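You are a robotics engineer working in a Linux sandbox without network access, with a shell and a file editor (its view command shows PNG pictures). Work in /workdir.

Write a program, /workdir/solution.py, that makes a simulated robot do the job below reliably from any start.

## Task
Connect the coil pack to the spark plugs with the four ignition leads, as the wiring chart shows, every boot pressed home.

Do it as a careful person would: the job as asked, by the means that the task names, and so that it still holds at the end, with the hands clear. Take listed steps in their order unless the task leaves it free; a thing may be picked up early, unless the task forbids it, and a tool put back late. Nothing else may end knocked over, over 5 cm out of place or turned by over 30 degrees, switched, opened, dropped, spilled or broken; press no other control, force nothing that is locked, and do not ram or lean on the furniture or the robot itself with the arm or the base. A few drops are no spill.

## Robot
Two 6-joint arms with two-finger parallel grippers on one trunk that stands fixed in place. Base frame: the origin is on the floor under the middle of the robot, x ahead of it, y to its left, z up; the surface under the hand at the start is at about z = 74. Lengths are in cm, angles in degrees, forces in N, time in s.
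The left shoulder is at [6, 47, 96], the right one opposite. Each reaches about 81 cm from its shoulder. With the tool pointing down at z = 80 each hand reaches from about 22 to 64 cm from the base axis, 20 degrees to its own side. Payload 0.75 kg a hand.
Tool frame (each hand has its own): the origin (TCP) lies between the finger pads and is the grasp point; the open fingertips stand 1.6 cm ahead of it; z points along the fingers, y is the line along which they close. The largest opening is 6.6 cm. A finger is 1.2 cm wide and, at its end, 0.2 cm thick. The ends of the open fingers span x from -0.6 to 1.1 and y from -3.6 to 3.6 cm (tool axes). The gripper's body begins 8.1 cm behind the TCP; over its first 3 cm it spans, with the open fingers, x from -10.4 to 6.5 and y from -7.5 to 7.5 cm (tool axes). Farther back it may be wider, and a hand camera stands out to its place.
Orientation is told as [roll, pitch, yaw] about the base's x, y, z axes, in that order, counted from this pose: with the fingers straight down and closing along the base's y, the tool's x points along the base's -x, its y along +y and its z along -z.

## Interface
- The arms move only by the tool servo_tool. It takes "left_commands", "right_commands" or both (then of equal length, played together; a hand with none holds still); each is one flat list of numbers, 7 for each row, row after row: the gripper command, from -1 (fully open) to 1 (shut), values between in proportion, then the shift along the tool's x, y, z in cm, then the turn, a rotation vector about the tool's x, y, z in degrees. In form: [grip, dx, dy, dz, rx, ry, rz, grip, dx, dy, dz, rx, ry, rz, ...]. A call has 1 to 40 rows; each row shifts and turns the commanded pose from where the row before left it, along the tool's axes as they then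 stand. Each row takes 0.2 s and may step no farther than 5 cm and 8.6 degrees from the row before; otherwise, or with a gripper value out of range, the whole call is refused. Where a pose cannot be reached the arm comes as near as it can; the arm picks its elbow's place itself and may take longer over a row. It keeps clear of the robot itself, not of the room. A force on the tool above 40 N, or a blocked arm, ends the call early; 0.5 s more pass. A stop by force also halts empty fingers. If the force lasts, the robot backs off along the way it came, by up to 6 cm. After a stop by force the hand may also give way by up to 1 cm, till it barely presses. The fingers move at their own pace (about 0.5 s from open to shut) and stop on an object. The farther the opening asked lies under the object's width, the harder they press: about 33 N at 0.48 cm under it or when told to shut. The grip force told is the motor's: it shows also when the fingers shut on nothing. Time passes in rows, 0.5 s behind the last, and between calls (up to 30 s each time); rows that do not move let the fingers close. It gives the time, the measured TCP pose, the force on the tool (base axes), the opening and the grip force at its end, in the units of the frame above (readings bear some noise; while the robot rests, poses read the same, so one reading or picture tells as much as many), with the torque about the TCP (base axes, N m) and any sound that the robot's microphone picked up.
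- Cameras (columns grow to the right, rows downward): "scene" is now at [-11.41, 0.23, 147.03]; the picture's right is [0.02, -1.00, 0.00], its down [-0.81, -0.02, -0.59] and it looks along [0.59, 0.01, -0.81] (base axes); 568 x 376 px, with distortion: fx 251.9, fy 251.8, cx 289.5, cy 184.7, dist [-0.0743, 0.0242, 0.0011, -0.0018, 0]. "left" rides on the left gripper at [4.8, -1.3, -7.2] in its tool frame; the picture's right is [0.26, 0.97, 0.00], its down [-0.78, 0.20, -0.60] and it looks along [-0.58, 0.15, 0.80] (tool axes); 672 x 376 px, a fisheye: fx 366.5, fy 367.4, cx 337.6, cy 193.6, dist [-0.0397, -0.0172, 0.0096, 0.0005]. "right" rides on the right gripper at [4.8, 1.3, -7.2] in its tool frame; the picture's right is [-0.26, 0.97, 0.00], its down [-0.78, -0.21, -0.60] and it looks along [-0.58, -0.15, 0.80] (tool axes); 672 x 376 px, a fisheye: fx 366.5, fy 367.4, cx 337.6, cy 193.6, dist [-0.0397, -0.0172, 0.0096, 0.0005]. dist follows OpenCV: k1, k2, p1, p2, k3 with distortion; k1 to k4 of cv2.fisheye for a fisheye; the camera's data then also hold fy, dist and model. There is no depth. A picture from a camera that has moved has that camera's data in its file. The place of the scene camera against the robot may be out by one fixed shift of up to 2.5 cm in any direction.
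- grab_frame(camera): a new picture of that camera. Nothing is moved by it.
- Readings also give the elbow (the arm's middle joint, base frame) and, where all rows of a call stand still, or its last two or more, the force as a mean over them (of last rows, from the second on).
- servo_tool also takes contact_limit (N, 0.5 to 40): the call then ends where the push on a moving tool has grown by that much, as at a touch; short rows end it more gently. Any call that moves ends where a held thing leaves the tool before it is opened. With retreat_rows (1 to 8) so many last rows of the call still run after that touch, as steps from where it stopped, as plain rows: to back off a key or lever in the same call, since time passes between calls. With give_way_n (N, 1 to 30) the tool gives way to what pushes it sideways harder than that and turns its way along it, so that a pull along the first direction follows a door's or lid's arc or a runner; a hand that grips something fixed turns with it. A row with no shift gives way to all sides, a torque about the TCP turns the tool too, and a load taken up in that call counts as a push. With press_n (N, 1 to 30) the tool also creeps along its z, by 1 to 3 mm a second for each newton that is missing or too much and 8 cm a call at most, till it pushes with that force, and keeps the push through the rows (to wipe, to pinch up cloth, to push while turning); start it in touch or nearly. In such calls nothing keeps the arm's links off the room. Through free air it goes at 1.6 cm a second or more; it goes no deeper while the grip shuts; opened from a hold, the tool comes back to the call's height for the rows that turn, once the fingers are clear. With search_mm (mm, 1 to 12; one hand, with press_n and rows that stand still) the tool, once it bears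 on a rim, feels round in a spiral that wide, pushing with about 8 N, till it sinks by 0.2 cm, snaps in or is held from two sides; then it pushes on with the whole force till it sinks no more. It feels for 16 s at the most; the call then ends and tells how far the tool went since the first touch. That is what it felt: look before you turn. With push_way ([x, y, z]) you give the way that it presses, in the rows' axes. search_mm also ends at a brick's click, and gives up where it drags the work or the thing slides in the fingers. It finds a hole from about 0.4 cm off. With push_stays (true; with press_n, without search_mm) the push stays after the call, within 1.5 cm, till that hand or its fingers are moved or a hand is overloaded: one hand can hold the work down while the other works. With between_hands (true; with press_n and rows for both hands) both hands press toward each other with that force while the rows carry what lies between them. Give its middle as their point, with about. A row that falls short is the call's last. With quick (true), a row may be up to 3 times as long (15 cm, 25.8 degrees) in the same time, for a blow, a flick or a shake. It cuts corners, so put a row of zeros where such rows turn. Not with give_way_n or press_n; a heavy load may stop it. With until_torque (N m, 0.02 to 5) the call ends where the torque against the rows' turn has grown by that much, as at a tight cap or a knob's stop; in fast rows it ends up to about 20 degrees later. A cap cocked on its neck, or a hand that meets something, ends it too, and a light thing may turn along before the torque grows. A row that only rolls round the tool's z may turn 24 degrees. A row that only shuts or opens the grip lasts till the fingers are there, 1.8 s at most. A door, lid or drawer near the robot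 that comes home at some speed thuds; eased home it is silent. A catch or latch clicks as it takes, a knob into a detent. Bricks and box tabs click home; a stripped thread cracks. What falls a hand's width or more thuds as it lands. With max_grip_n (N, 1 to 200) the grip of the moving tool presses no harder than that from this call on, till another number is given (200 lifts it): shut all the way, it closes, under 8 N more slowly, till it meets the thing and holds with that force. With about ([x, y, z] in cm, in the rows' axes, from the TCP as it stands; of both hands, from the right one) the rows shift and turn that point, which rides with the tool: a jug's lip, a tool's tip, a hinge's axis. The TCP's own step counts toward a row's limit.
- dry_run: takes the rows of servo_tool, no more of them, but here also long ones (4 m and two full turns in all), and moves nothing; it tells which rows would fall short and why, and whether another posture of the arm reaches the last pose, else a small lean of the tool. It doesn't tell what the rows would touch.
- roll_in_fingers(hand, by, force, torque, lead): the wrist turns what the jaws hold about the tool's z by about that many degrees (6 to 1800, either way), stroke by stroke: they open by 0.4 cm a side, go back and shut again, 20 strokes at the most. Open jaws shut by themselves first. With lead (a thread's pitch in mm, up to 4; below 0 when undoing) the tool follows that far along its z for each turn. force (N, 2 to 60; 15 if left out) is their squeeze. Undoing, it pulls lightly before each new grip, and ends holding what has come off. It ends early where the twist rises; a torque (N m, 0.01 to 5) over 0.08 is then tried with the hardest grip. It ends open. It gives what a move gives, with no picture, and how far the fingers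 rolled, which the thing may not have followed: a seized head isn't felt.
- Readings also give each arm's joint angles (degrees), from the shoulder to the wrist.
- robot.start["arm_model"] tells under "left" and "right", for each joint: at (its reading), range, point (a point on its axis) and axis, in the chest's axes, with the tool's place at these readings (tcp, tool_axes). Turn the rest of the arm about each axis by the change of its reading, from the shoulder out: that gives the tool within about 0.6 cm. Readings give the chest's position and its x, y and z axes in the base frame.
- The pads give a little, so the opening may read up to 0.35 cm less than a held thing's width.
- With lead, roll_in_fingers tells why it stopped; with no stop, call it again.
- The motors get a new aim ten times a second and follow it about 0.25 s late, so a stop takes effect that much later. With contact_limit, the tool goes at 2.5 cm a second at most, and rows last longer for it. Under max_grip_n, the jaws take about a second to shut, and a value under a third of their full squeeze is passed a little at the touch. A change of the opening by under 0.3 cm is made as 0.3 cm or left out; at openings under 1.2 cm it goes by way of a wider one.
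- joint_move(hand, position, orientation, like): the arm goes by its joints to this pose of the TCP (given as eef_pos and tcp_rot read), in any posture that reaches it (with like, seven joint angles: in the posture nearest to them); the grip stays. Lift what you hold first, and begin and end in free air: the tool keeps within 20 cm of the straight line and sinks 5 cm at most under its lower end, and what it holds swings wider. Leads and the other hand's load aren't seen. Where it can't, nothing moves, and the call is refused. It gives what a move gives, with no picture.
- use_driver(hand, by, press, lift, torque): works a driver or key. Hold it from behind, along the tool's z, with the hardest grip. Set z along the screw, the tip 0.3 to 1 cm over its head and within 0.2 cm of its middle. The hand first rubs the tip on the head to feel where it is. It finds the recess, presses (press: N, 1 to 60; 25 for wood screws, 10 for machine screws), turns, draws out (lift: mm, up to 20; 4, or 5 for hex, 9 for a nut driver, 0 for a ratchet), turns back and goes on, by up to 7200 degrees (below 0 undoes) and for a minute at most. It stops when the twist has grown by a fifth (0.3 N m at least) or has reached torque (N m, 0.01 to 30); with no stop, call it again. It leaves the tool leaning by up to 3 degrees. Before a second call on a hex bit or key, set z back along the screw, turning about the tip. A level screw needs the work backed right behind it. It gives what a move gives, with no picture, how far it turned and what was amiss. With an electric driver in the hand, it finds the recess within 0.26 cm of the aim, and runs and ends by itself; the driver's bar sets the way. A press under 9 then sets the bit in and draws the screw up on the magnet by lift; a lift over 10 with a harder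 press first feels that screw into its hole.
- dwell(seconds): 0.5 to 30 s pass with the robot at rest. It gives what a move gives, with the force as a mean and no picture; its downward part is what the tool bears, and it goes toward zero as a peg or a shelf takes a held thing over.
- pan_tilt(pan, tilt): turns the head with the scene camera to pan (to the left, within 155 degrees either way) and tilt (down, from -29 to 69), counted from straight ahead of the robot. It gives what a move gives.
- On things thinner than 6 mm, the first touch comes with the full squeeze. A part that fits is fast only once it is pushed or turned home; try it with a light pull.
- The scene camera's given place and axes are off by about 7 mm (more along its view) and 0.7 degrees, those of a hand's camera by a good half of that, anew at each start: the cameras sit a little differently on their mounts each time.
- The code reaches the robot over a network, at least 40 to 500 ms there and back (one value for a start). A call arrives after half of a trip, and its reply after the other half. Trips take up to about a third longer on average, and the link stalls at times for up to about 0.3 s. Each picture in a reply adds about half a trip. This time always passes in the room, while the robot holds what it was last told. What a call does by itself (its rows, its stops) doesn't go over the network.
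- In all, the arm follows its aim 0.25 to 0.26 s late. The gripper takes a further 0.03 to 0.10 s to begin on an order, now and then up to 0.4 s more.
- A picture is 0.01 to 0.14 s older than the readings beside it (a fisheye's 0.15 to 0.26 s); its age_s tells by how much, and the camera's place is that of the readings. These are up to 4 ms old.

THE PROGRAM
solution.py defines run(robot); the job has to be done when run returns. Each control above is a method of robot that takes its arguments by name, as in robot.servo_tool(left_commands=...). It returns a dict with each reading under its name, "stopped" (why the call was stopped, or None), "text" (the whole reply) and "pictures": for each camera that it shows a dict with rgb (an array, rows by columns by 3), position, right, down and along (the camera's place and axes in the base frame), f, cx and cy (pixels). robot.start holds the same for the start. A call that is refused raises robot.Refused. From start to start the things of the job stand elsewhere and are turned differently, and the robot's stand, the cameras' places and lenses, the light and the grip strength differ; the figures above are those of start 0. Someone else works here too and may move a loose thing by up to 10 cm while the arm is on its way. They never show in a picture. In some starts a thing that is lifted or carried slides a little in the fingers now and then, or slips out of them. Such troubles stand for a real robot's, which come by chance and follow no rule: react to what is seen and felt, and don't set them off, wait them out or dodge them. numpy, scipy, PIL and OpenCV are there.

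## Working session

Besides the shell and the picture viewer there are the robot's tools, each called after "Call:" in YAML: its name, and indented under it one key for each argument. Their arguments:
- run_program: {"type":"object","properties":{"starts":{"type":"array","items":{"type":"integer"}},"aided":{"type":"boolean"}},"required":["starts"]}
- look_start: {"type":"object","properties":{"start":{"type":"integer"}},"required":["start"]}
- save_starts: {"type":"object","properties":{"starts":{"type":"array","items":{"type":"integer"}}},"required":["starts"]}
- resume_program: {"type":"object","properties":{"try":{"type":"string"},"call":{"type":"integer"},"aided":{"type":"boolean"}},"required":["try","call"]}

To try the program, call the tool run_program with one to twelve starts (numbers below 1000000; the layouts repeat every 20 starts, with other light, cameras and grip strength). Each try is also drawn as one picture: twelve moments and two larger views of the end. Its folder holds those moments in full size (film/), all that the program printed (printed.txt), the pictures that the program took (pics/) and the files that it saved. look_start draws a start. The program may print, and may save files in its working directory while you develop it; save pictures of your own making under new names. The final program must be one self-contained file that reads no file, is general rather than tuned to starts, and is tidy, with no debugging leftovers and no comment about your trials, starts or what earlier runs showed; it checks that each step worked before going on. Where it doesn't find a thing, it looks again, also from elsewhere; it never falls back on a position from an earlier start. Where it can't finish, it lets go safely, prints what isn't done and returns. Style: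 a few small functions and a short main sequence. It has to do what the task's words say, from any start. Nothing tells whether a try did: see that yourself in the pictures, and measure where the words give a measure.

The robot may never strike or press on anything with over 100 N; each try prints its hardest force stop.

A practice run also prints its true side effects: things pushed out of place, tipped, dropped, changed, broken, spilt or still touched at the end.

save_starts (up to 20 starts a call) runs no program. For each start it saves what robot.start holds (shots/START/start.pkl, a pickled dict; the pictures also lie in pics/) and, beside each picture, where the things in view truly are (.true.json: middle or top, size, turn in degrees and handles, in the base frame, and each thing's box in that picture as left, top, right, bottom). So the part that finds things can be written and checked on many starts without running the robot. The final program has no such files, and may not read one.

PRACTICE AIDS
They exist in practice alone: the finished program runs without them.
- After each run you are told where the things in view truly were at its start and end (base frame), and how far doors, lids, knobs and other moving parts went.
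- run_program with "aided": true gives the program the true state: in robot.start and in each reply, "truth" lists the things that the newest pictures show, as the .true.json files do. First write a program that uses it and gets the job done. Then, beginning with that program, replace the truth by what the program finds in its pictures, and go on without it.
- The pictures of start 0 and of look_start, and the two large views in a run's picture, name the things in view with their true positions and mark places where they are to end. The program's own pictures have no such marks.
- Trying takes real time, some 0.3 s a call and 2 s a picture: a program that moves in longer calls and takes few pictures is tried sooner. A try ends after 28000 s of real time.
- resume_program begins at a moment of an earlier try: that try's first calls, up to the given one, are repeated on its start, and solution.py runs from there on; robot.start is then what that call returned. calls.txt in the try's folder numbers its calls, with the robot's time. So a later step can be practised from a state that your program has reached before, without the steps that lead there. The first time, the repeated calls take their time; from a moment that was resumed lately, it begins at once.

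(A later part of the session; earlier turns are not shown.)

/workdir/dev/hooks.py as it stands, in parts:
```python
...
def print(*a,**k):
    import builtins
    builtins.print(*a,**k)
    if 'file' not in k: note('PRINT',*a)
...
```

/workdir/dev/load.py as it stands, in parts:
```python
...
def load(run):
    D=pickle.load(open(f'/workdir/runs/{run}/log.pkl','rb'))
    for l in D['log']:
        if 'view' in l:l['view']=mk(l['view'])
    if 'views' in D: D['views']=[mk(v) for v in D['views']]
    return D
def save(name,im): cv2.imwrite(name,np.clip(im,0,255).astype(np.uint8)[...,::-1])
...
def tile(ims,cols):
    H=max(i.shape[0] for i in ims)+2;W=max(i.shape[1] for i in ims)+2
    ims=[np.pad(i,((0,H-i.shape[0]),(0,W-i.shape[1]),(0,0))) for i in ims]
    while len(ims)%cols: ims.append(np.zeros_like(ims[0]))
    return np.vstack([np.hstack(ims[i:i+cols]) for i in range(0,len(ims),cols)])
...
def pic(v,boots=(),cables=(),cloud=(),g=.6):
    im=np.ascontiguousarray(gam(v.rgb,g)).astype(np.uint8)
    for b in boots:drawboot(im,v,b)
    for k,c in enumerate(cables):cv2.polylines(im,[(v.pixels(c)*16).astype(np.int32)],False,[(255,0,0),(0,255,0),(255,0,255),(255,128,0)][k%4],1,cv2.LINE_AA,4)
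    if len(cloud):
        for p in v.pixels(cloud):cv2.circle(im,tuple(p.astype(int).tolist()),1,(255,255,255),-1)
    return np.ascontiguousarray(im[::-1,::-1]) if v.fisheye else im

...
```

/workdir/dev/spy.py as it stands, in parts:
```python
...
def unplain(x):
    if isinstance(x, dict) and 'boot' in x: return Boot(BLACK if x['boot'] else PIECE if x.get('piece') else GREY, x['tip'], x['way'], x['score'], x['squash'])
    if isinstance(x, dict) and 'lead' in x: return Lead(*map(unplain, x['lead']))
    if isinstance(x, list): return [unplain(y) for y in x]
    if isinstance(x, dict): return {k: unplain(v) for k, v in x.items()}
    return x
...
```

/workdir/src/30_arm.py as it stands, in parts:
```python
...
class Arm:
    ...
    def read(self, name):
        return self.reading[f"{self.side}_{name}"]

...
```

Call:
run_program:
  starts: [34,35,37,38,25,51]
  aided: true

```text
start 34: the program ran to its end; ended at 1428 s after 684 calls; force stops 0; side effects: none; picture: runs/058_start34/film.png
truly, at the start (base frame, cm): blue ignition lead middle [34.9, 29.1, 74.6]; long black boot middle [25.2, 38.6, 75.3], turned -124.0 degrees; short grey boot middle [24.1, 33.5, 74.8], turned -124.0 degrees; blue ignition lead middle [34.4, 20.9, 74.7]; long black boot middle [22.9, 26.9, 75.3], turned -116.0 degrees; short grey boot middle [22.5, 21.8, 74.8], turned -116.0 degrees; blue ignition lead middle [37.1, -22.0, 74.6]; long black boot middle [23.6, -21.2, 75.3], turned -83.0 degrees; short grey boot middle [26.1, -25.7, 74.8], turned -83.0 degrees; blue ignition lead middle [39.1, -31.9, 74.6]; long black boot middle [25.5, -31.5, 75.3], turned -81.0 degrees; short grey boot middle [28.1, -36.0, 74.8], turned -82.0 degrees; wiring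 chart middle [65.8, -10.9, 87.3], turned -94.0 degrees
truly, at the end (base frame, cm): blue ignition lead middle [36.8, 6.1, 92.2]; long black boot middle [43.0, 10.5, 80.2], turned 162.0 degrees; short grey boot middle [30.5, 1.8, 80.8], turned 110.0 degrees; blue ignition lead middle [36.8, 0.6, 92.1]; long black boot middle [43.0, 3.5, 80.2], turned -107.0 degrees; short grey boot middle [30.5, -5.4, 80.8], turned -98.0 degrees; blue ignition lead middle [36.3, -2.1, 90.7]; long black boot middle [43.0, -10.5, 80.2], turned 15.0 degrees; short grey boot middle [30.5, 5.4, 80.8], turned -108.0 degrees; blue ignition lead middle [36.0, -1.1, 91.5]; long black boot middle [43.0, -3.5, 80.2], turned 17.0 degrees; short grey boot middle [30.5, -1.8, 80.8], turned 35.0 degrees

start 35: the program ran to its end; ended at 1405 s after 693 calls; force stops 0; side effects: none; picture: runs/058_start35/film.png
truly, at the start (base frame, cm): blue ignition lead middle [45.7, 38.1, 74.6]; long black boot middle [32.8, 42.4, 75.3], turned -98.0 degrees; short grey boot middle [34.0, 37.3, 74.8], turned -98.0 degrees; blue ignition lead middle [39.5, 21.5, 74.5]; long black boot middle [28.3, 28.4, 75.3], turned -118.0 degrees; short grey boot middle [27.7, 23.3, 74.8], turned -118.0 degrees; blue ignition lead middle [55.5, -20.5, 74.6]; long black boot middle [42.0, -22.4, 75.3], turned -70.0 degrees; short grey boot middle [45.4, -26.2, 74.8], turned -70.0 degrees; blue ignition lead middle [46.9, -29.9, 74.6]; long black boot middle [34.1, -34.7, 75.3], turned -56.0 degrees; short grey boot middle [38.3, -37.6, 74.8], turned -56.0 degrees; wiring chart middle [71.1, 6.2, 87.3], turned -99.0 degrees
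truly, at the end (base frame, cm): blue ignition lead middle [41.7, 0.2, 92.2]; long black boot middle [48.0, 3.5, 80.2], turned -108.0 degrees; short grey boot middle [35.5, -5.4, 80.8], turned -111.0 degrees; blue ignition lead middle [42.0, 4.5, 90.3]; long black boot middle [48.0, 10.5, 80.2], turned -170.0 degrees; short grey boot middle [35.5, 1.8, 80.8], turned -111.0 degrees; blue ignition lead middle [41.5, -2.4, 91.1]; long black boot middle [48.0, -10.5, 80.2], turned -38.0 degrees; short grey boot middle [35.5, 5.4, 80.8], turned -126.0 degrees; blue ignition lead middle [40.4, -1.6, 91.3]; long black boot middle [48.0, -3.5, 80.2], turned 24.0 degrees; short grey boot middle [35.5, -1.8, 80.8], turned -84.0 degrees

start 37: the program ran to its end; ended at 1645 s after 759 calls; force stops 0; side effects: none; picture: runs/058_start37/film.png
truly, at the start (base frame, cm): blue ignition lead middle [57.1, 37.3, 75.1]; long black boot middle [43.8, 39.5, 75.3], turned 70.0 degrees; short grey boot middle [46.7, 42.6, 75.0], turned 75.0 degrees; blue ignition lead middle [55.8, 30.9, 74.6]; long black boot middle [43.0, 25.9, 75.3], turned -58.0 degrees; short grey boot middle [47.8, 22.2, 74.8], turned -56.0 degrees; blue ignition lead middle [43.8, -26.7, 74.6]; long black boot middle [30.6, -23.5, 75.3], turned -94.0 degrees; short grey boot middle [32.2, -28.4, 74.8], turned -94.0 degrees; blue ignition lead middle [56.5, -32.1, 74.6]; long black boot middle [43.1, -34.2, 75.3], turned -71.0 degrees; short grey boot middle [46.4, -38.1, 74.8], turned -71.0 degrees
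truly, at the end (base frame, cm): blue ignition lead middle [46.4, -1.4, 91.0]; long black boot middle [53.0, 3.5, 80.2], turned 69.0 degrees; short grey boot middle [40.5, -5.4, 80.8], turned 105.0 degrees; blue ignition lead middle [47.3, 5.3, 92.4]; long black boot middle [53.0, 10.5, 80.2], turned -159.0 degrees; short grey boot middle [40.5, 1.8, 80.8], turned 178.0 degrees; blue ignition lead middle [46.3, -0.3, 91.4]; long black boot middle [53.0, -3.5, 80.2], turned -26.0 degrees; short grey boot middle [40.5, -1.8, 80.9], turned -82.0 degrees; blue ignition lead middle [46.8, -1.7, 91.3]; long black boot middle [53.0, -10.5, 80.2], turned -31.0 degrees; short grey boot middle [40.5, 5.4, 80.8], turned -113.0 degrees
Setback: the right hand has no room to plug in the long black boot

start 38: the program ran to its end; ended at 2444 s after 1030 calls; force stops 1, the hardest at 40 N; side effects: none; picture: runs/058_start38/film.png
truly, at the start (base frame, cm): blue ignition lead middle [49.3, 40.8, 74.6]; long black boot middle [36.1, 37.3, 75.3], turned -65.0 degrees; short grey boot middle [39.9, 33.8, 74.8], turned -65.0 degrees; blue ignition lead middle [39.0, 20.4, 74.6]; long black boot middle [25.7, 23.3, 75.3], turned -92.0 degrees; short grey boot middle [27.4, 18.4, 74.8], turned -92.0 degrees; blue ignition lead middle [41.6, -30.0, 74.6]; long black boot middle [28.9, -25.5, 75.3], turned -98.0 degrees; short grey boot middle [29.7, -30.6, 74.8], turned -100.0 degrees; blue ignition lead middle [49.7, -35.6, 75.1]; long black boot middle [37.2, -40.2, 75.3], turned 104.0 degrees; short grey boot middle [41.0, -42.2, 74.9], turned 136.0 degrees
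truly, at the end (base frame, cm): blue ignition lead middle [41.3, 1.4, 92.3]; long black boot middle [48.0, 5.5, 80.2], turned -148.0 degrees; short grey boot middle [35.5, -3.2, 80.8], turned 111.0 degrees; blue ignition lead middle [41.3, -5.1, 92.3]; long black boot middle [48.0, -1.5, 80.2], turned -113.0 degrees; short grey boot middle [35.5, -10.4, 80.8], turned -95.0 degrees; blue ignition lead middle [40.7, -6.7, 91.7]; long black boot middle [48.0, -8.5, 80.2], turned 5.0 degrees; short grey boot middle [35.5, -6.8, 80.8], turned -115.0 degrees; blue ignition lead middle [39.9, -20.6, 86.7]; long black boot middle [48.0, -15.5, 80.2], turned 174.0 degrees; short grey boot middle [44.4, -22.5, 75.5], turned -153.0 degrees
Setback: the right arm was stopped (stopped in row 1 (right hand): the force on the tool passed its limit at 40 N (the readings are from after the stop); the commanded pose is now the measured one)
Setback: the right hand does not hold the short grey boot properly
Setback: the right arm was stopped (stopped in row 11 (right hand): the held thing left the tool; the commanded pose is now the measured one)
Setback: the piece of cable is no longer where it was
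Setback: the short grey boot is no longer where it was
Setback: the short grey boot is no longer where it was
Setback: the right hand does not hold the short grey boot properly
Setback: the right arm was stopped (stopped in row 7 (right hand): the arm was blocked; the commanded pose is now the measured one)

start 25: the program ran to its end; ended at 1482 s after 757 calls; force stops 0; side effects: none; picture: runs/058_start25/film.png
truly, at the start (base frame, cm): blue ignition lead middle [44.2, 41.0, 74.6]; long black boot middle [30.6, 41.7, 75.3], turned -83.0 degrees; short grey boot middle [33.1, 37.2, 74.8], turned -83.0 degrees; blue ignition lead middle [49.3, 33.0, 74.6]; long black boot middle [36.7, 28.1, 75.3], turned -59.0 degrees; short grey boot middle [40.8, 25.0, 74.8], turned -59.0 degrees; blue ignition lead middle [52.8, -24.7, 74.6]; long black boot middle [39.6, -21.7, 75.3], turned -92.0 degrees; short grey boot middle [41.2, -26.6, 74.8], turned -93.0 degrees; blue ignition lead middle [56.3, -39.7, 74.6]; long black boot middle [43.6, -34.7, 75.3], turned -101.0 degrees; short grey boot middle [44.5, -39.8, 74.8], turned -102.0 degrees
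truly, at the end (base frame, cm): blue ignition lead middle [46.4, 0.3, 92.2]; long black boot middle [53.0, 3.5, 80.2], turned -115.0 degrees; short grey boot middle [40.5, -5.4, 80.8], turned -116.0 degrees; blue ignition lead middle [47.0, 4.6, 90.4]; long black boot middle [53.0, 10.5, 80.2], turned -164.0 degrees; short grey boot middle [40.5, 1.8, 80.8], turned -119.0 degrees; blue ignition lead middle [46.3, -2.5, 91.1]; long black boot middle [53.0, -10.5, 80.2], turned -36.0 degrees; short grey boot middle [40.5, 5.4, 80.8], turned -115.0 degrees; blue ignition lead middle [45.8, -1.2, 91.6]; long black boot middle [53.0, -3.5, 80.2], turned -13.0 degrees; short grey boot middle [40.5, -1.8, 80.8], turned -95.0 degrees

start 51: the program ran to its end; ended at 1527 s after 746 calls; force stops 0; side effects: none; picture: runs/058_start51/film.png
truly, at the start (base frame, cm): blue ignition lead middle [52.4, 25.8, 74.6]; long black boot middle [40.3, 31.9, 75.3], turned -107.0 degrees; short grey boot middle [40.8, 26.8, 74.8], turned -107.0 degrees; blue ignition lead middle [39.3, 21.8, 74.6]; long black boot middle [25.7, 21.0, 75.3], turned -74.0 degrees; short grey boot middle [28.8, 16.9, 74.8], turned -74.0 degrees; blue ignition lead middle [53.6, -37.7, 74.6]; long black boot middle [42.4, -29.9, 75.3], turned -114.0 degrees; short grey boot middle [42.1, -35.3, 75.1], turned -114.0 degrees; blue ignition lead middle [42.5, -36.5, 74.6]; long black boot middle [29.3, -39.5, 75.3], turned -67.0 degrees; short grey boot middle [32.9, -43.2, 74.8], turned -67.0 degrees
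truly, at the end (base frame, cm): blue ignition lead middle [41.5, -4.5, 92.2]; long black boot middle [48.0, -1.5, 80.2], turned -110.0 degrees; short grey boot middle [35.5, -10.4, 80.8], turned -107.0 degrees; blue ignition lead middle [41.7, 0.9, 92.4]; long black boot middle [48.0, 5.5, 80.2], turned -159.0 degrees; short grey boot middle [35.5, -3.2, 80.8], turned 147.0 degrees; blue ignition lead middle [40.5, -6.2, 91.2]; long black boot middle [48.0, -8.5, 80.2], turned 18.0 degrees; short grey boot middle [35.5, -6.9, 80.8], turned -106.0 degrees; blue ignition lead middle [41.0, -7.1, 90.7]; long black boot middle [48.0, -15.5, 80.2], turned 22.0 degrees; short grey boot middle [35.5, 0.4, 80.8], turned -115.0 degrees
```

```bash
cd /workdir && cat tmp/last.sh && W=230 sh tmp/last.sh 058 38 | awk '/STEP 4/{f=1} f' | cut -c1-230 | head -120
```

```text
N=${1:-$(ls /workdir/runs | tail -1 | cut -c1-3)}
for R in /workdir/runs/${N}_start${2:-*}/; do echo "== $R"; grep -v "^  File\|^    r = f\|Traceback\|\^\^\^\|~~~" $R/notes.txt | grep -E "${G:-.}" | tail -${T:-200} | cut -c1-${W:-250}; done
#495 t1100 c154 STEP 4 False ['1', '2', '3', 'B', 'C', 'D']
#514 t1137 c165  survey 89 [black [ 34.3 -40.8  75.3] [-0.97 -0.24  0.01] s1.01 -> grey [ 40.  -43.4  75. ] [-0.7  -0.71  0.06] s0.82 n37 top76] False
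#514 t1137 c166  plan right black 19.1 head -141 pitch 58 q[ 19.  42.  93. -11.  76.  14.] [0.88 0.   0.47] 1.2
#517 t1151 c166  again 90 [-0.04 -0.04 -0.08] [-0.    0.    0.01] 1.02
#522 t1158 c166  took [ 0.03 -0.    0.  ] w 1.71 28.2
#523 t1162 c166  hoisted [ 41.01 -39.07 100.67] [-0.95 -0.23 -0.23] head -125 pitch 70 q[ 19.  11.  88. -12.  97.  11.]
#523 t1162 c167   route right 38 clear [ 4.64 14.07  3.65] ease 19 strain 9.2 top 102 roll -0.2 0.6
#525 t1173 c167  carried head 80 pitch 29 q[  19.   27.  104.   84.   50. -121.] [-0.21 -0.24  2.  ] w 1.71
#533 t1192 c171  measured 93 [-0.03  0.03  0.11] [-0.01  0.01  0.01] 0.65 at [-0.18 -0.13  1.96] [-0.01 -0.   -1.  ] true [-0.23 -0.39  1.9 ] [ 0.    0.02 -1.  ]
#550 t1214 c171  entered True [ 0.02  0.04 -2.7 ] [-0.01  0.   -1.  ] [-2.2, -2.5, 11.4] true [-0.23 -0.29 -2.7 ] [ 0.    0.02 -1.  ]
#552 t1224 c171    call servo_tool {'press_n': 17, 'give_way_n': 1} {'heard': 'snap'} 
#553 t1229 c171  pressed black 17 [-0.03  0.11 -4.83] [-0.    0.01 -1.  ] [-4.1, 1.1, 16.4] true [-0.24 -0.35 -4.8 ] [ 0.  0. -1.]
#571 t1259 c176  in_hole black 98 [ 0.02 -0.03 -4.72] [ 0.01 -0.01 -1.  ] 0.47
#571 t1259 c178  in_hole grey 98 [-0.    0.01 -1.36] [-0.01 -0.01 -1.  ] 0.50
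#571 t1259 c180  in_hole black 98 [-0.01 -0.   -4.73] [ 0.01 -0.   -1.  ] 0.48
#571 t1259 c182  in_hole grey 98 [-0.01  0.01 -1.37] [-0.01  0.   -1.  ] 0.49
#571 t1259 c184  in_hole black 98 [ 0.02  0.   -4.74] [ 0.01  0.01 -1.  ] 0.52
#571 t1259 c186  in_hole grey 98 [-0.02  0.   -1.36] [ 0.  0. -1.] 0.47
#571 t1259 c188  in_hole black 98 [-0.01  0.   -4.69] [ 0.01 -0.01 -1.  ] 0.41
#579 t1303 c193  inspected 4 100 [black [ 48.2 -15.1  76.8] [ 0.01 -0.01 -1.  ] s0.41 -> grey [ 51.5 -13.2  81.6] [ 0.64  0.11 -0.76] s0.63 n37 top100]
#579 t1303 c193 STEP 4 False ['1', '2', '3', '4', 'B', 'C', 'D']
#579 t1303 c193  plan left grey inf 
#579 t1303 c194  plan right grey 39.3 head 109 pitch 48 q[  23.   44.   73.   46.   68. -153.] [0.87 0.   0.5 ] 1.2
#582 t1311 c194  again 101 [ 0.04  0.   -0.03] [ 0.02 -0.02  0.01] 0.81
#595 t1325 c194    call servo_tool {} {'stopped': 'stopped in row 1 (right hand): the force on the tool passed its limit at 40 N (the readings are from after the stop); the commanded pose is now the measured one'} 
#596 t1326 c194 PRINT Setback: the right arm was stopped (stopped in row 1 (right hand): the force on the tool passed its limit at 40 N (the readings are from after the stop); the commanded pose is now the measured one)
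#619 t1371 c200  in_hole black 106 [ 0.    0.01 -4.74] [ 0.  0. -1.] 0.42
#619 t1371 c202  in_hole grey 106 [ 0.01 -0.01 -1.34] [-0.01 -0.01 -1.  ] 0.42
#619 t1371 c204  in_hole black 106 [ 0.   -0.01 -4.71] [ 0.01 -0.01 -1.  ] 0.41
#619 t1371 c206  in_hole grey 106 [-0.04  0.02 -1.38] [-0.01  0.   -1.  ] 0.37
#619 t1371 c208  in_hole black 106 [ 0.02  0.01 -4.68] [ 0.01  0.   -1.  ] 0.24
#628 t1397 c211  in_hole black 109 [ 0.01 -0.01 -4.77] [ 0.01 -0.   -1.  ] 0.56
#628 t1397 c213  in_hole grey 109 [-0.02  0.01 -1.36] [-0. -0. -1.] 0.39
#628 t1397 c216  in_hole black 109 [-0.   -0.   -4.62] [ 0.    0.01 -1.  ] 0.36
#636 t1430 c220  inspected 4 111 [black [ 48.2 -15.1  76.9] [ 0.    0.01 -1.  ] s0.36 -> grey [ 51.3 -11.5  81.6] [ 0.63  0.26 -0.73] s0.54 n37 top100]
#636 t1430 c220 STEP 4 False ['1', '2', '3', '4', 'B', 'C', 'D']
#636 t1430 c221  plan left grey inf 
#636 t1430 c221  plan right grey 41.9 head 111 pitch 41 q[  22.   47.   70.   52.   71. -162.] [0.87 0.   0.5 ] 1.2
#639 t1439 c222  again 112 [-0.02  0.07 -0.03] [ 0.01 -0.03  0.  ] 0.81
#653 t1454 c222 PRINT Setback: the right hand does not hold the short grey boot properly
#676 t1500 c229  in_hole black 117 [ 0.02 -0.   -4.72] [ 0.01  0.   -1.  ] 0.50
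#676 t1500 c230  in_hole grey 117 [-0.03  0.   -1.32] [-0.01 -0.01 -1.  ] 0.46
#676 t1500 c233  in_hole black 117 [ 0.03  0.02 -4.77] [ 0.01  0.   -1.  ] 0.39
#676 t1500 c235  in_hole grey 117 [-0.02  0.02 -1.36] [-0.  0. -1.] 0.49
#676 t1500 c237  in_hole black 117 [ 0.02  0.   -4.63] [ 0.02  0.   -1.  ] 0.28
#685 t1532 c241  in_hole black 120 [ 0.02  0.   -4.76] [ 0.  0. -1.] 0.58
#685 t1532 c243  in_hole grey 120 [-0.    0.01 -1.39] [ 0. -0. -1.] 0.46
#685 t1532 c246  in_hole black 120 [ 0.    0.   -4.73] [ 0.01  0.01 -1.  ] 0.58
#693 t1563 c250  inspected 4 122 [black [ 48.2 -15.1  76.8] [ 0.01  0.01 -1.  ] s0.58 -> grey [ 50.9 -10.3  81.6] [ 0.58  0.32 -0.75] s0.47 n37 top100]
#693 t1563 c250 STEP 4 False ['1', '2', '3', '4', 'B', 'C', 'D']
#693 t1563 c250  plan left grey inf 
#693 t1563 c251  plan right grey 49.9 head 120 pitch 42 q[  24.   53.   59.   48.   80. -160.] [0.87 0.   0.5 ] 1.2
#696 t1573 c252  again 123 [0.02 0.02 0.05] [ 0.02 -0.01  0.01] 0.90
#709 t1587 c252  took [ 0.51 -0.83 -0.37] w 1.06 28.1
#710 t1588 c253   route right 77 clear [ 1.04  3.14 -0.04] ease 11 strain 0.1 top 90 roll -0.6 0.2
#711 t1593 c253    call servo_tool {} {'stopped': 'stopped in row 11 (right hand): the held thing left the tool; the commanded pose is now the measured one'} 
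#712 t1594 c253 PRINT Setback: the right arm was stopped (stopped in row 11 (right hand): the held thing left the tool; the commanded pose is now the measured one)
#735 t1639 c260  in_hole black 128 [ 0.02  0.   -4.69] [ 0.01 -0.   -1.  ] 0.43
#735 t1639 c261  in_hole grey 128 [-0.01 -0.01 -1.4 ] [-0.   -0.01 -1.  ] 0.51
#735 t1639 c264  in_hole black 128 [ 0.01 -0.   -4.73] [ 0.01 -0.   -1.  ] 0.46
#735 t1639 c265  in_hole grey 128 [ 0.01  0.01 -1.32] [ 0.01  0.01 -1.  ] 0.32
#744 t1669 c271  in_hole grey 131 [-0.03  0.01 -1.37] [-0.  0. -1.] 0.60
#744 t1669 c273  in_hole black 131 [ 0.01  0.   -4.69] [ 0.01  0.   -1.  ] 0.33
#744 t1669 c275  in_hole grey 131 [-0.   -0.   -1.35] [ 0.  0. -1.] 0.35
#744 t1669 c277  in_hole black 131 [ 0.02 -0.01 -4.69] [ 0.01  0.   -1.  ] 0.39
#752 t1712 c283  inspected 4 133 [black [ 48.3 -15.2  76.8] [ 0.01  0.   -1.  ] s0.39 -> grey [ 50.2 -12.5  81.7] [ 0.56  0.22 -0.8 ] s0.52 n37 top100]
#752 t1712 c283 STEP 4 True ['1', '2', '3', '4', 'B', 'C', 'D']
#752 t1712 c283  plan left grey inf 
#752 t1712 c283  plan right grey 35.9 head 56 pitch 15 q[ 29.  36. 118. 146.  53. 166.] [0.73 0.   0.68] 1.2
#752 t1712 c283  MOVE_END
#752 t1712 c283  plan left grey inf 
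#752 t1712 c284  plan left of inf 
#752 t1712 c284  plan left of inf 
#752 t1712 c284  plan left of inf 
#752 t1712 c284  plan right grey 39.1 head 113 pitch 21 q[  17.   54.   70.   70.   83. -163.] [0.97 0.   0.26] 1.2
#752 t1712 c284  plan right of 18.4 head 68 pitch -13 q[ 23.  48. 115. 137.  91. 168.] [0.97 0.   0.26] 1.2
#752 t1712 c284  plan right of 52.0 head 127 pitch -2 q[  17.   59.   67.   79.  108. -162.] [ 1.    0.   -0.09] 0.7
#752 t1712 c284  plan right of 11.5 head 108 pitch 8 q[  15.   38.   96.   82.   87. -161.] [0.97 0.   0.26] 0.7
#755 t1721 c285  again 134 None
#755 t1721 c285 PRINT Setback: the piece of cable is no longer where it was
#778 t1767 c290  in_hole black 139 [ 0.02 -0.01 -4.75] [ 0.01 -0.   -1.  ] 0.48
#778 t1767 c292  in_hole grey 139 [-0.02  0.02 -1.36] [-0.01 -0.01 -1.  ] 0.38
#778 t1767 c294  in_hole black 139 [ 0.01 -0.01 -4.79] [ 0.01 -0.   -1.  ] 0.42
#778 t1767 c296  in_hole grey 139 [-0.02  0.01 -1.4 ] [-0. -0. -1.] 0.43
#778 t1767 c298  in_hole black 139 [ 0.02 -0.01 -4.74] [ 0.01 -0.01 -1.  ] 0.44
#778 t1767 c299  in_hole grey 139 [ 0.01  0.   -1.34] [-0. -0. -1.] 0.26
#787 t1800 c303  in_hole grey 142 [-0.02 -0.01 -1.39] [-0. -0. -1.] 0.61
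#787 t1800 c305  in_hole black 142 [ 0.01 -0.   -4.68] [ 0.01  0.   -1.  ] 0.46
#795 t1830 c311  inspected 4 144 [black [ 48.2 -15.1  76.8] [ 0.01  0.   -1.  ] s0.46 -> grey [ 50.1 -12.4  81.7] [ 0.55  0.24 -0.8 ] s0.45 n37 top100]
#795 t1830 c311 STEP 4 False ['1', '2', '3', '4', 'B', 'C', 'D']
#795 t1830 c311  plan left grey inf 
#795 t1830 c312  plan right grey 38.2 head 54 pitch 13 q[ 30.  37. 119. 150.  56. 167.] [0.73 0.   0.68] 1.2
#799 t1844 c313  again 145 None
#799 t1844 c313 PRINT Setback: the short grey boot is no longer where it was
#823 t1896 c318  in_hole black 150 [ 0.02  0.   -4.75] [ 0.01 -0.   -1.  ] 0.46
#823 t1896 c320  in_hole grey 150 [ 0.02  0.01 -1.35] [-0.  0. -1.] 0.51
#823 t1896 c322  in_hole black 150 [ 0.02  0.   -4.74] [ 0.01 -0.   -1.  ] 0.47
#823 t1896 c324  in_hole grey 150 [ 0.01  0.02 -1.4 ] [-0.    0.01 -1.  ] 0.44
#823 t1896 c326  in_hole black 150 [ 0.   -0.01 -4.71] [ 0.01  0.02 -1.  ] 0.45
#823 t1896 c328  in_hole grey 150 [-0.01 -0.   -1.38] [-0.01 -0.01 -1.  ] 0.39
#823 t1896 c330  in_hole black 150 [ 0.02 -0.   -4.73] [ 0.01  0.   -1.  ] 0.51
#831 t1936 c334  inspected 4 152 [black [ 48.3 -15.1  76.8] [ 0.01  0.   -1.  ] s0.51 -> grey [ 50.1 -12.5  81.6] [ 0.55  0.21 -0.81] s0.43 n37 top100]
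#831 t1936 c334 STEP 4 False ['1', '2', '3', '4', 'B', 'C', 'D']
#831 t1936 c335  plan left grey inf 
#831 t1936 c335  plan right grey 39.7 head 56 pitch 15 q[ 29.  35. 119. 146.  52. 167.] [0.73 0.   0.68] 1.2
#835 t1950 c336  again 153 None
#835 t1950 c336 PRINT Setback: the short grey boot is no longer where it was
#859 t2000 c342  in_hole black 158 [ 0.02  0.   -4.72] [ 0.01  0.   -1.  ] 0.56
#859 t2000 c343  in_hole grey 158 [-0.01 -0.   -1.36] [-0.01 -0.01 -1.  ] 0.36
#859 t2000 c346  in_hole black 158 [ 0.01  0.01 -4.72] [ 0.01  0.   -1.  ] 0.50
#859 t2000 c347  in_hole grey 158 [-0.    0.06 -1.4 ] [ 0.    0.01 -1.  ] 0.42
#859 t2000 c350  in_hole black 158 [ 0.02  0.   -4.72] [ 0.  0. -1.] 0.52
#859 t2000 c351  in_hole grey 158 [-0.03  0.02 -1.31] [-0.  0. -1.] 0.56
#859 t2000 c353  in_hole black 158 [ 0.   -0.01 -4.7 ] [ 0.01  0.   -1.  ] 0.45
#868 t2046 c359  inspected 4 160 [black [ 48.2 -15.2  76.8] [ 0.01  0.   -1.  ] s0.45 -> grey [ 50.  -12.3  81.4] [ 0.51  0.25 -0.82] s0.46 n37 top100]
#868 t2046 c359 STEP 4 False ['1', '2', '3', '4', 'B', 'C', 'D']
#868 t2046 c359  plan left grey inf 
#868 t2046 c359  plan right grey 39.4 head 110 pitch 33 q[  20.   47.   75.   61.   73. -159.] [0.87 0.   0.5 ] 1.2
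#871 t2055 c361  again 161 [-0.05 -0.1   0.14] [ 0.04 -0.02  0.02] 0.76
#891 t2075 c361 PRINT Setback: the right hand does not hold the short grey boot properly
```

View /workdir/runs/058_start38/film.png

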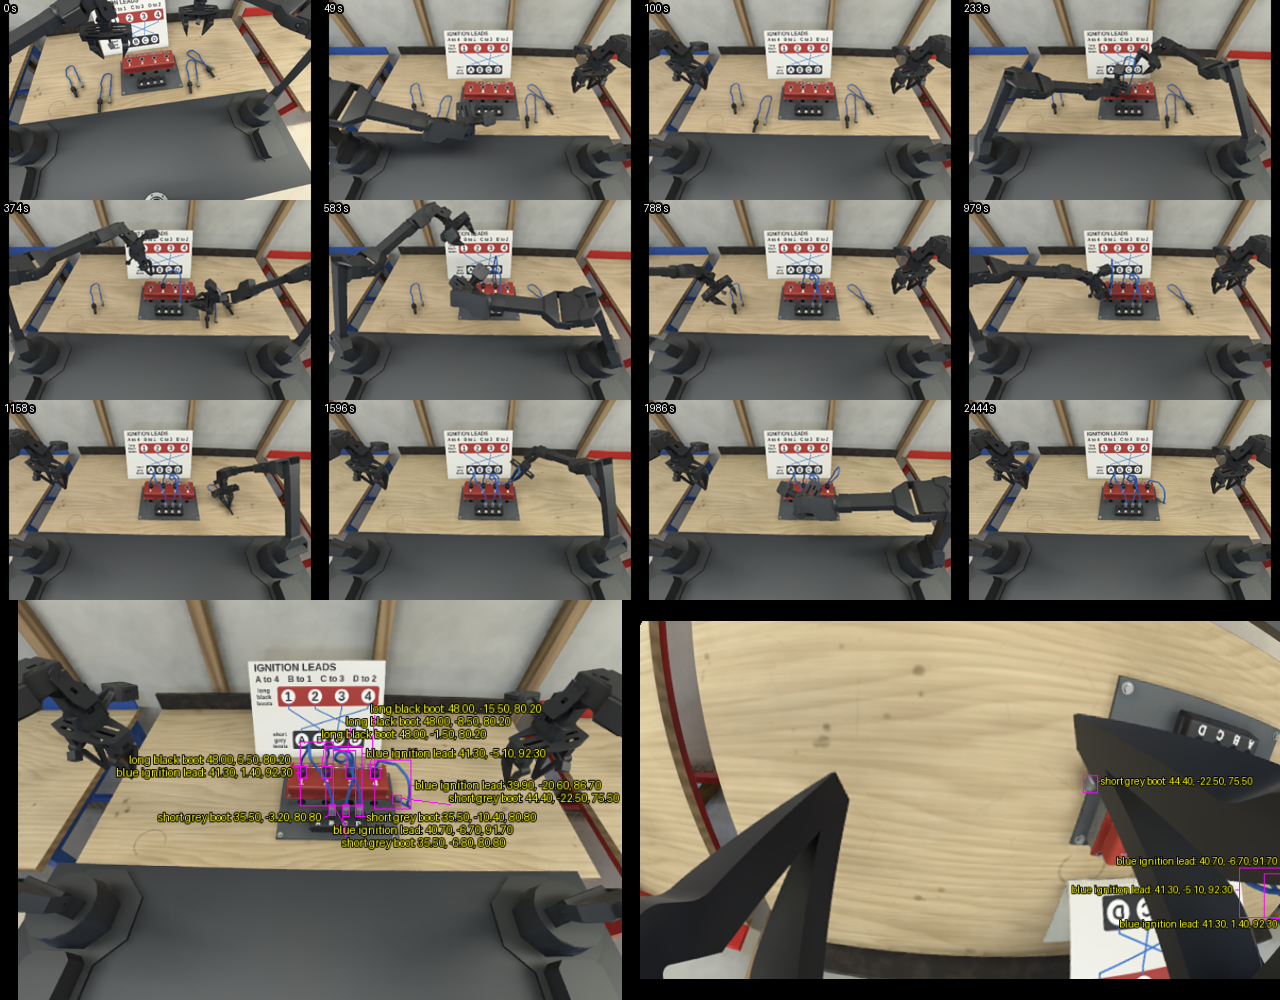

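```bash
cd /workdir && W=230 sh tmp/last.sh 058 38 | grep -v in_hole | awk '/^#891/{f=1} f' | cut -c1-230 | head -60; echo; grep -h " plan \| took\|PRINT\|MOVE" runs/058_start3[457]/notes.txt runs/058_start25/notes.txt runs/058_start51/notes.txt runs/050*/notes.txt | grep -B2 "took" | grep "plan.*grey" | awk '{print $7}' | sort -n | tr '\n' ' '; cat tmp/v.py; cat dev/load.py
```

```text
#891 t2075 c361 PRINT Setback: the right hand does not hold the short grey boot properly
#931 t2173 c385  inspected 4 171 [black [ 48.2 -15.2  76.8] [ 0. -0. -1.] s0.47 -> grey [ 50.2 -12.4  81.6] [ 0.57  0.23 -0.79] s0.44 n37 top100]
#931 t2173 c385 STEP 4 True ['1', '2', '3', '4', 'B', 'C', 'D']
#931 t2173 c386  plan left grey inf 
#931 t2173 c386  plan right grey 39.7 head 31 pitch 13 q[  43.   37.  120. -166.   55.  166.] [0.64 0.   0.77] 0.7
#931 t2173 c386  MOVE_END
#931 t2173 c386  plan left grey inf 
#931 t2173 c386  plan left of inf 
#931 t2173 c386  plan left of inf 
#931 t2173 c386  plan left of inf 
#931 t2173 c386  plan right grey 41.9 head 118 pitch 23 q[  18.   56.   65.   65.   86. -161.] [0.97 0.   0.26] 1.2
#931 t2173 c387  plan right of 16.8 head 73 pitch -12 q[ 21.  49. 112. 130.  90. 167.] [0.97 0.   0.26] 1.2
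#931 t2173 c387  plan right of 55.6 head 122 pitch 16 q[  17.   47.   76.   68.   93. -165.] [0.97 0.   0.26] 0.7
#931 t2173 c387  plan right of 13.7 head 115 pitch -9 q[  15.   49.   87.   89.  103. -162.] [ 1.    0.   -0.09] 0.7
#934 t2184 c388  again 172 [-0.37 -0.33  0.97] [-0.09 -0.04 -0.04] 0.71
#944 t2195 c388  took [-0.29 -0.22  1.05] w 0.53 28.2
#945 t2196 c389   route right 28 clear [2.79 4.   2.18] ease 8 strain 29.4 top 95 roll -0.4 0.2
#982 t2294 c415  inspected 4 182 [black [ 48.2 -15.1  76.7] [ 0.01  0.   -1.  ] s0.52 -> grey [ 46.2 -22.   74.1] [ 0.62  0.14 -0.78] s0.61 n37 top94]
#982 t2294 c415 STEP 4 False ['1', '2', '3', '4', 'B', 'C', 'D']
#982 t2294 c415  plan left grey inf 
#982 t2294 c415  plan right grey 8.2 head 71 pitch 31 q[ 14.  39. 122. 110.  50. 154.] [0.73 0.   0.68] 0.7
#986 t2307 c417  again 183 [-0.07 -0.01  0.01] [ 0.   -0.03 -0.  ] 0.56
#992 t2314 c417  took [ 0.   -0.04 -0.07] w 1.1 27.7
#993 t2316 c418   route right 44 clear [1.99 3.27 1.86] ease 6 strain 0.1 top 90 roll -0.7 0.2
#995 t2328 c418    call servo_tool {} {'stopped': 'stopped in row 7 (right hand): the arm was blocked; the commanded pose is now the measured one'} 
#996 t2329 c418 PRINT Setback: the right arm was stopped (stopped in row 7 (right hand): the arm was blocked; the commanded pose is now the measured one)
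#1030 t2444 c441  inspected 4 190 [black [ 48.3 -15.2  76.8] [ 0.02 -0.   -1.  ] s0.55 -> grey [ 46.3 -22.   74.3] [ 0.81  0.08 -0.58] s0.63 n37 top92]
#1030 t2444 c441 STEP 4 False ['1', '2', '3', '4', 'B', 'C', 'D']
#1030 t2444 c441 CAP ['1', '2', '3', '4', 'B', 'C', 'D']

inf inf inf inf inf inf inf inf inf inf inf inf inf inf inf 3.2 3.2 3.2 3.2 3.2 3.2 3.2 3.2 3.2 3.2 3.2 3.2 3.2 3.2 3.2 3.2 3.2 3.2 3.2 3.3 3.4 3.4 3.6 3.6 3.7 3.8 4.0 4.4 4.5 4.5 4.6 4.8 4.9 5.2 5.4 5.5 5.7 5.7 5.8 5.9 6.3 6.3 6.3 6.4 6.5 6.6 6.7 6.8 6.8 6.8 7.0 7.0 7.0 7.4 7.5 7.6 7.6 7.7 8.5 9.1 9.3 10.3 10.5 10.5 10.6 10.7 11.4 12.3 14.9 19.0 21.3 21.4 30.6 34.4 34.6 36.2 41.9 46.4 52.4 68.7 # v.py run tag [k] : show the views of the k-th log entry with this tag, cropped
exec(open('/workdir/dev/load.py').read())
run,tag=sys.argv[1:3];k=int(sys.argv[3]) if len(sys.argv)>3 else -1;nv=int(sys.argv[4]) if len(sys.argv)>4 else 4
D=load(run);L=[l for l in D['log'] if l['tag']==tag][k];V=D['views'][L['upto']-nv:L['upto']]
leads=unplain(L.get('leads',[]));boots=[b for b in unplain(L.get('boots',[]))+[x for l in leads for x in (l.black,l.grey)] if b]
for v in V:print(v.side,v.eye)
save('/workdir/tmp/a.png',tile([pic(v,boots,[l.cable for l in leads]) for v in V],2))
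import pickle,time,glob,sys,os
exec(''.join(open(f).read() for f in sorted(glob.glob('/workdir/src/[1-8]*.py'))))
np.set_printoptions(linewidth=200,suppress=True,precision=2)
def mk(d):
    v=View.__new__(View);v.__dict__.update(d);v.rgb=(cv2.imdecode(v.rgb,1) if v.rgb.ndim<3 else v.rgb).astype(np.float32);v.depth=v.depth.astype(np.float32) if hasattr(v,'depth') else None;return v
def load(run):
    D=pickle.load(open(f'/workdir/runs/{run}/log.pkl','rb'))
    for l in D['log']:
        if 'view' in l:l['view']=mk(l['view'])
    if 'views' in D: D['views']=[mk(v) for v in D['views']]
    return D
def save(name,im): cv2.imwrite(name,np.clip(im,0,255).astype(np.uint8)[...,::-1])
def gam(im,g=.6): return 255*(np.clip(im,0,255)/255)**g
def ortho(v,o,a,b,ra,rb,res,g=.6,lines=1):
    u=np.arange(ra[0]*res,ra[1]*res+1)/res;w=np.arange(rb[0]*res,rb[1]*res+1)/res
    im=np.ascontiguousarray(gam(sample(v.rgb,v.pixels(o+u[None,:,None]*a+w[:,None,None]*b)),g)).astype(np.uint8)
    if lines:
        for i in range(int(np.ceil(ra[0])),int(ra[1])+1):
            for j in range(int(np.ceil(rb[0])),int(rb[1])+1):
                if i%lines==0 and j%lines==0: cv2.circle(im,(int((i-ra[0])*res),int((j-rb[0])*res)),2 if i==0 or j==0 else 1,(0,255,0) if i%5 and j%5 else (255,0,0),-1)
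    return im
def tile(ims,cols):
    H=max(i.shape[0] for i in ims)+2;W=max(i.shape[1] for i in ims)+2
    ims=[np.pad(i,((0,H-i.shape[0]),(0,W-i.shape[1]),(0,0))) for i in ims]
    while len(ims)%cols: ims.append(np.zeros_like(ims[0]))
    return np.vstack([np.hstack(ims[i:i+cols]) for i in range(0,len(ims),cols)])
def tboots(truth):
    out=[]
    for t in truth:
        if 'boot' in t['name']:
            a,b=np.radians([t['yaw']+90,t['tilt']]);d=-np.array([np.cos(a)*np.sin(b),np.sin(a)*np.sin(b),np.cos(b)])
            if abs(t['tilt']-90)<20 and d[0]>0: d=d*[-1,-1,1]
            out.append(('black' if 'black' in t['name'] else 'grey',np.array(t['centre']),d))
    return out
S16=[0,6,9,11,14,15,17,18,19,4,8,13]
def prep(v,T,op,E,other=None):
    v.depth=np.full(v.size[::-1]//4,999,np.float32);v.block(T,finger_boxes(op,20));v.block(E,ENGINE_BOXES)
    if other is not None: v.block(other[0],np.vstack([HAND_BOXES,finger_boxes(other[1],12)]))
    return v
def drawboot(im,v,b,c=(255,255,0)):
    s=unit(np.cross(b.way,b.middle-v.eye))
    for t0,t1,r in b.kind.sections:
        cv2.polylines(im,[(v.pixels(np.array([b.at(t0)+r*s,b.at(t1)+r*s,b.at(t1)-r*s,b.at(t0)-r*s]))*16).astype(np.int32)],True,c,1,cv2.LINE_AA,4)
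def pic(v,boots=(),cables=(),cloud=(),g=.6):
    im=np.ascontiguousarray(gam(v.rgb,g)).astype(np.uint8)
    for b in boots:drawboot(im,v,b)
    for k,c in enumerate(cables):cv2.polylines(im,[(v.pixels(c)*16).astype(np.int32)],False,[(255,0,0),(0,255,0),(255,0,255),(255,128,0)][k%4],1,cv2.LINE_AA,4)
    if len(cloud):
        for p in v.pixels(cloud):cv2.circle(im,tuple(p.astype(int).tolist()),1,(255,255,255),-1)
    return np.ascontiguousarray(im[::-1,::-1]) if v.fisheye else im

def unplain(x):
    if isinstance(x, dict) and 'boot' in x: return Boot(BLACK if x['boot'] else PIECE if x.get('piece') else GREY, x['tip'], x['way'], x['score'], x['squash'])
    if isinstance(x, dict) and 'lead' in x: return Lead(*map(unplain, x['lead']))
    if isinstance(x, list): return [unplain(y) for y in x]
    if isinstance(x, dict): return {k: unplain(v) for k, v in x.items()}
    return x
class Fake:
    class Refused(Exception): pass
def cellat(run,call=None,n=None):
    """the cell as at the last STEP up to call, with the arms as at call n"""
    D=load(run);r=Fake();r.start=D['start'];cell=Cell(r)
    S=D['states'][max(k for k in D['states'] if k<=call)]
    cell.engine,cell.chart=S['engine'],S['chart'];cell.fitted=unplain(S['fitted']);cell.loose={a:unplain(S['loose'][a.side]) for a in cell.arms}
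    cell.home=S['extra'];cell.wiring=S['wiring'];cell.mishaps=S['mishaps']
    for a,e in zip(cell.arms,S['errors']):
        a.errors=e;s=[s for s in D['sent'] if s['side']==a.side and s['n']<=(n or call)][-1];setq(a,s['read'],s['w'])
    cell.mind();return cell,D
def setq(a,read,w=WIDEST):
    T=a.tool(read);a.reading={a.side+'_eef_pos':T[:3,3],a.side+'_tcp_rot':Rotation.from_matrix(T[:3,:3]@TOOL_DOWN).as_euler('xyz',degrees=True),a.side+'_width':w};a.aim=T;a.opening=w if w>2 else 0
def hd(arm,T): z=T[:3,2];return f"head {np.degrees(np.arctan2(z[1],z[0])):.0f} pitch {-np.degrees(np.arcsin(z[2])):.0f} q{arm.solve(T).round()}"
```

```bash
cd /workdir && sed -n '590,597p;993,998p' runs/058_start38/calls.txt; cat dev/spy.py | head -90; cat > tmp/q.py <<'E'
exec(open('/workdir/dev/load.py').read())
D=load('058_start38')
for s in D['sent']:
    if 990<=s['n']<=999: print({k:(np.round(v,1) if isinstance(v,np.ndarray) and v.size<20 else (v.shape if isinstance(v,np.ndarray) else v)) for k,v in s.items()})
L=[l for l in D['log'] if l['tag']=='inspect' and l['n']==579][0]
V=D['views'][L['upto']-4:L['upto']]+[D['views'][100],D['views'][182]]
leads=unplain(L['leads'])
save('/workdir/tmp/a.png',tile([pic(v,[leads[-1].grey],[leads[-1].cable]) for v in V[:5]]+[pic(V[5])],2))
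E
python tmp/q.py
```

```text
590 1320.4 s servo_tool
591 1321.3 s servo_tool
592 1322.2 s servo_tool
593 1323.1 s servo_tool
594 1324.0 s servo_tool
595 1325.0 s servo_tool
596 1326.0 s joint_move
597 1326.9 s joint_move
993 2315.8 s servo_tool
994 2325.7 s servo_tool
995 2327.7 s servo_tool
996 2328.6 s joint_move
997 2329.6 s joint_move
998 2330.5 s joint_move


import pickle, time, traceback, os
np.set_printoptions(linewidth=220, suppress=True, precision=2)
LOG = []; SENT = []; STATES = {}; G = {}
_out = open('notes.txt', 'w')
def note(*a):
    import builtins
    r = G.get('robot')
    builtins.print('#%d t%.0f c%.0f' % (r.n, r.time, time.process_time()) if r else '', *a, file=_out, flush=True)
class Spy:
    def __init__(s, robot):
        s._r = robot; s.start = robot.start; s.Refused = robot.Refused; s.n = 0; s.truth = robot.start.get('truth'); s.time = 0; G['robot'] = s
    def __getattr__(s, name):
        f = getattr(s._r, name)
        def call(**kw):
            r = f(**kw); s.n += 1; s.truth = r.get('truth', s.truth); s.time = r.get('time', s.time)
            extra = {k: v for k, v in r.items() if not k.startswith(('left', 'right', 'chest', 'head')) and k not in ('text', 'truth', 'pictures', 'time', 'taken', 'stops so far') and not k.startswith('stopped in') and v}
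            odd = [l[:150] for l in r['text'].split('\n') if 'reach' in l or 'short' in l and 'grey' not in l]
            if extra or odd: note('   call', name, {k: v for k, v in kw.items() if not isinstance(v, list)}, extra, odd or '')
            return r
        return call
def wrap(owner, name, after):
    f = owner[name] if isinstance(owner, dict) else getattr(owner, name)
    def g(*a, **k):
        r = f(*a, **k); after(r, *a, **k); return r
    owner.__setitem__(name, g) if isinstance(owner, dict) else setattr(owner, name, g)
def plain(x):
    if isinstance(x, Boot): return dict(boot=x.kind is BLACK, piece=x.kind is PIECE, tip=x.tip, way=x.way, score=x.score, squash=x.squash)
    if isinstance(x, Lead): return dict(lead=[plain(x.black), x.cable, plain(x.grey)])
    if isinstance(x, View): return x.index
    if isinstance(x, Arm): return x.side
    if isinstance(x, (list, tuple)): return [plain(y) for y in x]
    if isinstance(x, dict): return {plain(k): plain(v) for k, v in x.items()}
    return x
def unplain(x):
    if isinstance(x, dict) and 'boot' in x: return Boot(BLACK if x['boot'] else PIECE if x.get('piece') else GREY, x['tip'], x['way'], x['score'], x['squash'])
    if isinstance(x, dict) and 'lead' in x: return Lead(*map(unplain, x['lead']))
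    if isinstance(x, list): return [unplain(y) for y in x]
    if isinstance(x, dict): return {k: unplain(v) for k, v in x.items()}
    return x
VIEWS = []
def _looked(view, cell, arm, **k):
    view.index = len(VIEWS)
    VIEWS.append({**view.__dict__, 'rgb': cv2.imencode('.jpg', view.rgb.astype(np.uint8), [cv2.IMWRITE_JPEG_QUALITY, 97, cv2.IMWRITE_JPEG_SAMPLING_FACTOR, cv2.IMWRITE_JPEG_SAMPLING_FACTOR_444])[1], 'depth': view.depth.astype(np.float16), 'tool': arm.T, 'side': arm.side, 'n': arm.robot.n, 'truth': arm.robot.truth})
wrap(Cell, 'look', _looked)
def _sent(r, self, poses, **options):
    SENT.append(dict(side=self.side, n=self.robot.n, rows=len(poses), before=self.solve(poses[-2]) if len(poses) > 1 else None, aim=self.solve(self.aim), read=self.solve(self.read_pose()), F=self.read('contact_force'), options=options, w=self.read('width')))
wrap(Arm, 'send', _sent)
def keep(tag, **kw): LOG.append(dict(tag=tag, n=G['robot'].n, **plain(kw)))
def state(cell): return plain(dict(engine=cell.engine, chart=cell.chart, errors=[a.errors for a in cell.arms], fitted=cell.fitted, loose=cell.loose, extra=set(cell.home), wiring=cell.wiring, mishaps=list(cell.mishaps), readings=[{k: v for k, v in a.reading.items() if k != 'pictures'} for a in cell.arms], aims=[a.aim for a in cell.arms], openings=[a.opening for a in cell.arms]))
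def dump(cell):
    pickle.dump(dict(log=LOG, sent=SENT, views=VIEWS, states=STATES, start={**cell.robot.start}, **state(cell)), open('log.pkl', 'wb'))
def truth_boots(truth):
    out = []
    for t in truth or []:
        if 'boot' in t['name']:
            a, b = np.radians([t['yaw'] + 90, t['tilt']])
            out.append(('black' if 'black' in t['name'] else 'grey', np.array(t['centre']), -np.array([np.cos(a) * np.sin(b), np.sin(a) * np.sin(b), np.cos(b)])))
    return out
def restore(robot, run, call):
    D = pickle.load(open(f'/workdir/runs/{run}/log.pkl', 'rb')); S = D['states'][call]
    now = robot.start; robot.start = D['start']; robot.n = call
    cell = Cell(robot); cell.engine, cell.chart = S['engine'], S['chart']; cell.chart_home = D['states'][min(D['states'])]['chart']
    cell.fitted = unplain(S['fitted']); cell.loose = {a: unplain(S['loose'][a.side]) for a in cell.arms}
    cell.home = S['extra']; cell.wiring = S['wiring']; cell.mishaps = S['mishaps']
    for a, e, aim, o in zip(cell.arms, S['errors'], S['aims'], S['openings']):
        a.errors = e; a.reading = now; a.aim = aim; a.opening = o
    cell.mind()
    return cell
{'side': 'right', 'n': 990, 'rows': 1, 'before': None, 'aim': array([ 13.2,  37.3, 122.4, 109.9,  50.2, 151.4]), 'read': array([ 12.8,  37.7, 122.9, 109.5,  49.9, 151.7]), 'F': [-2.8, -1.7, 4.6], 'options': {}, 'w': 3.12}
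{'side': 'right', 'n': 991, 'rows': 1, 'before': None, 'aim': array([ 13.9,  37.8, 122.2, 110.7,  50.2, 151.4]), 'read': array([ 13.4,  38.1, 122.7, 110.2,  49.8, 151.7]), 'F': [-4.8, -2.4, 4.5], 'options': {}, 'w': 3.12}
{'side': 'right', 'n': 992, 'rows': 2, 'before': array([ 13.9,  37.8, 122.2, 110.7,  50.2, 151.4]), 'aim': array([ 13.9,  37.8, 122.2, 110.7,  50.2, 151.4]), 'read': array([ 13.4,  38.3, 122.6, 110.4,  49.9, 151.5]), 'F': [-4.3, -2.7, 4.5], 'options': {}, 'w': 1.1}
{'side': 'right', 'n': 993, 'rows': 4, 'before': array([ 13.4,  33.6, 123.8, 108. ,  48.9, 155. ]), 'aim': array([ 13.4,  32.5, 124. , 107.3,  48.7, 156.1]), 'read': array([ 13.4,  33.7, 124. , 107. ,  48.4, 156.4]), 'F': [5.2, 1.0, -7.9], 'options': {}, 'w': 1.1}
```

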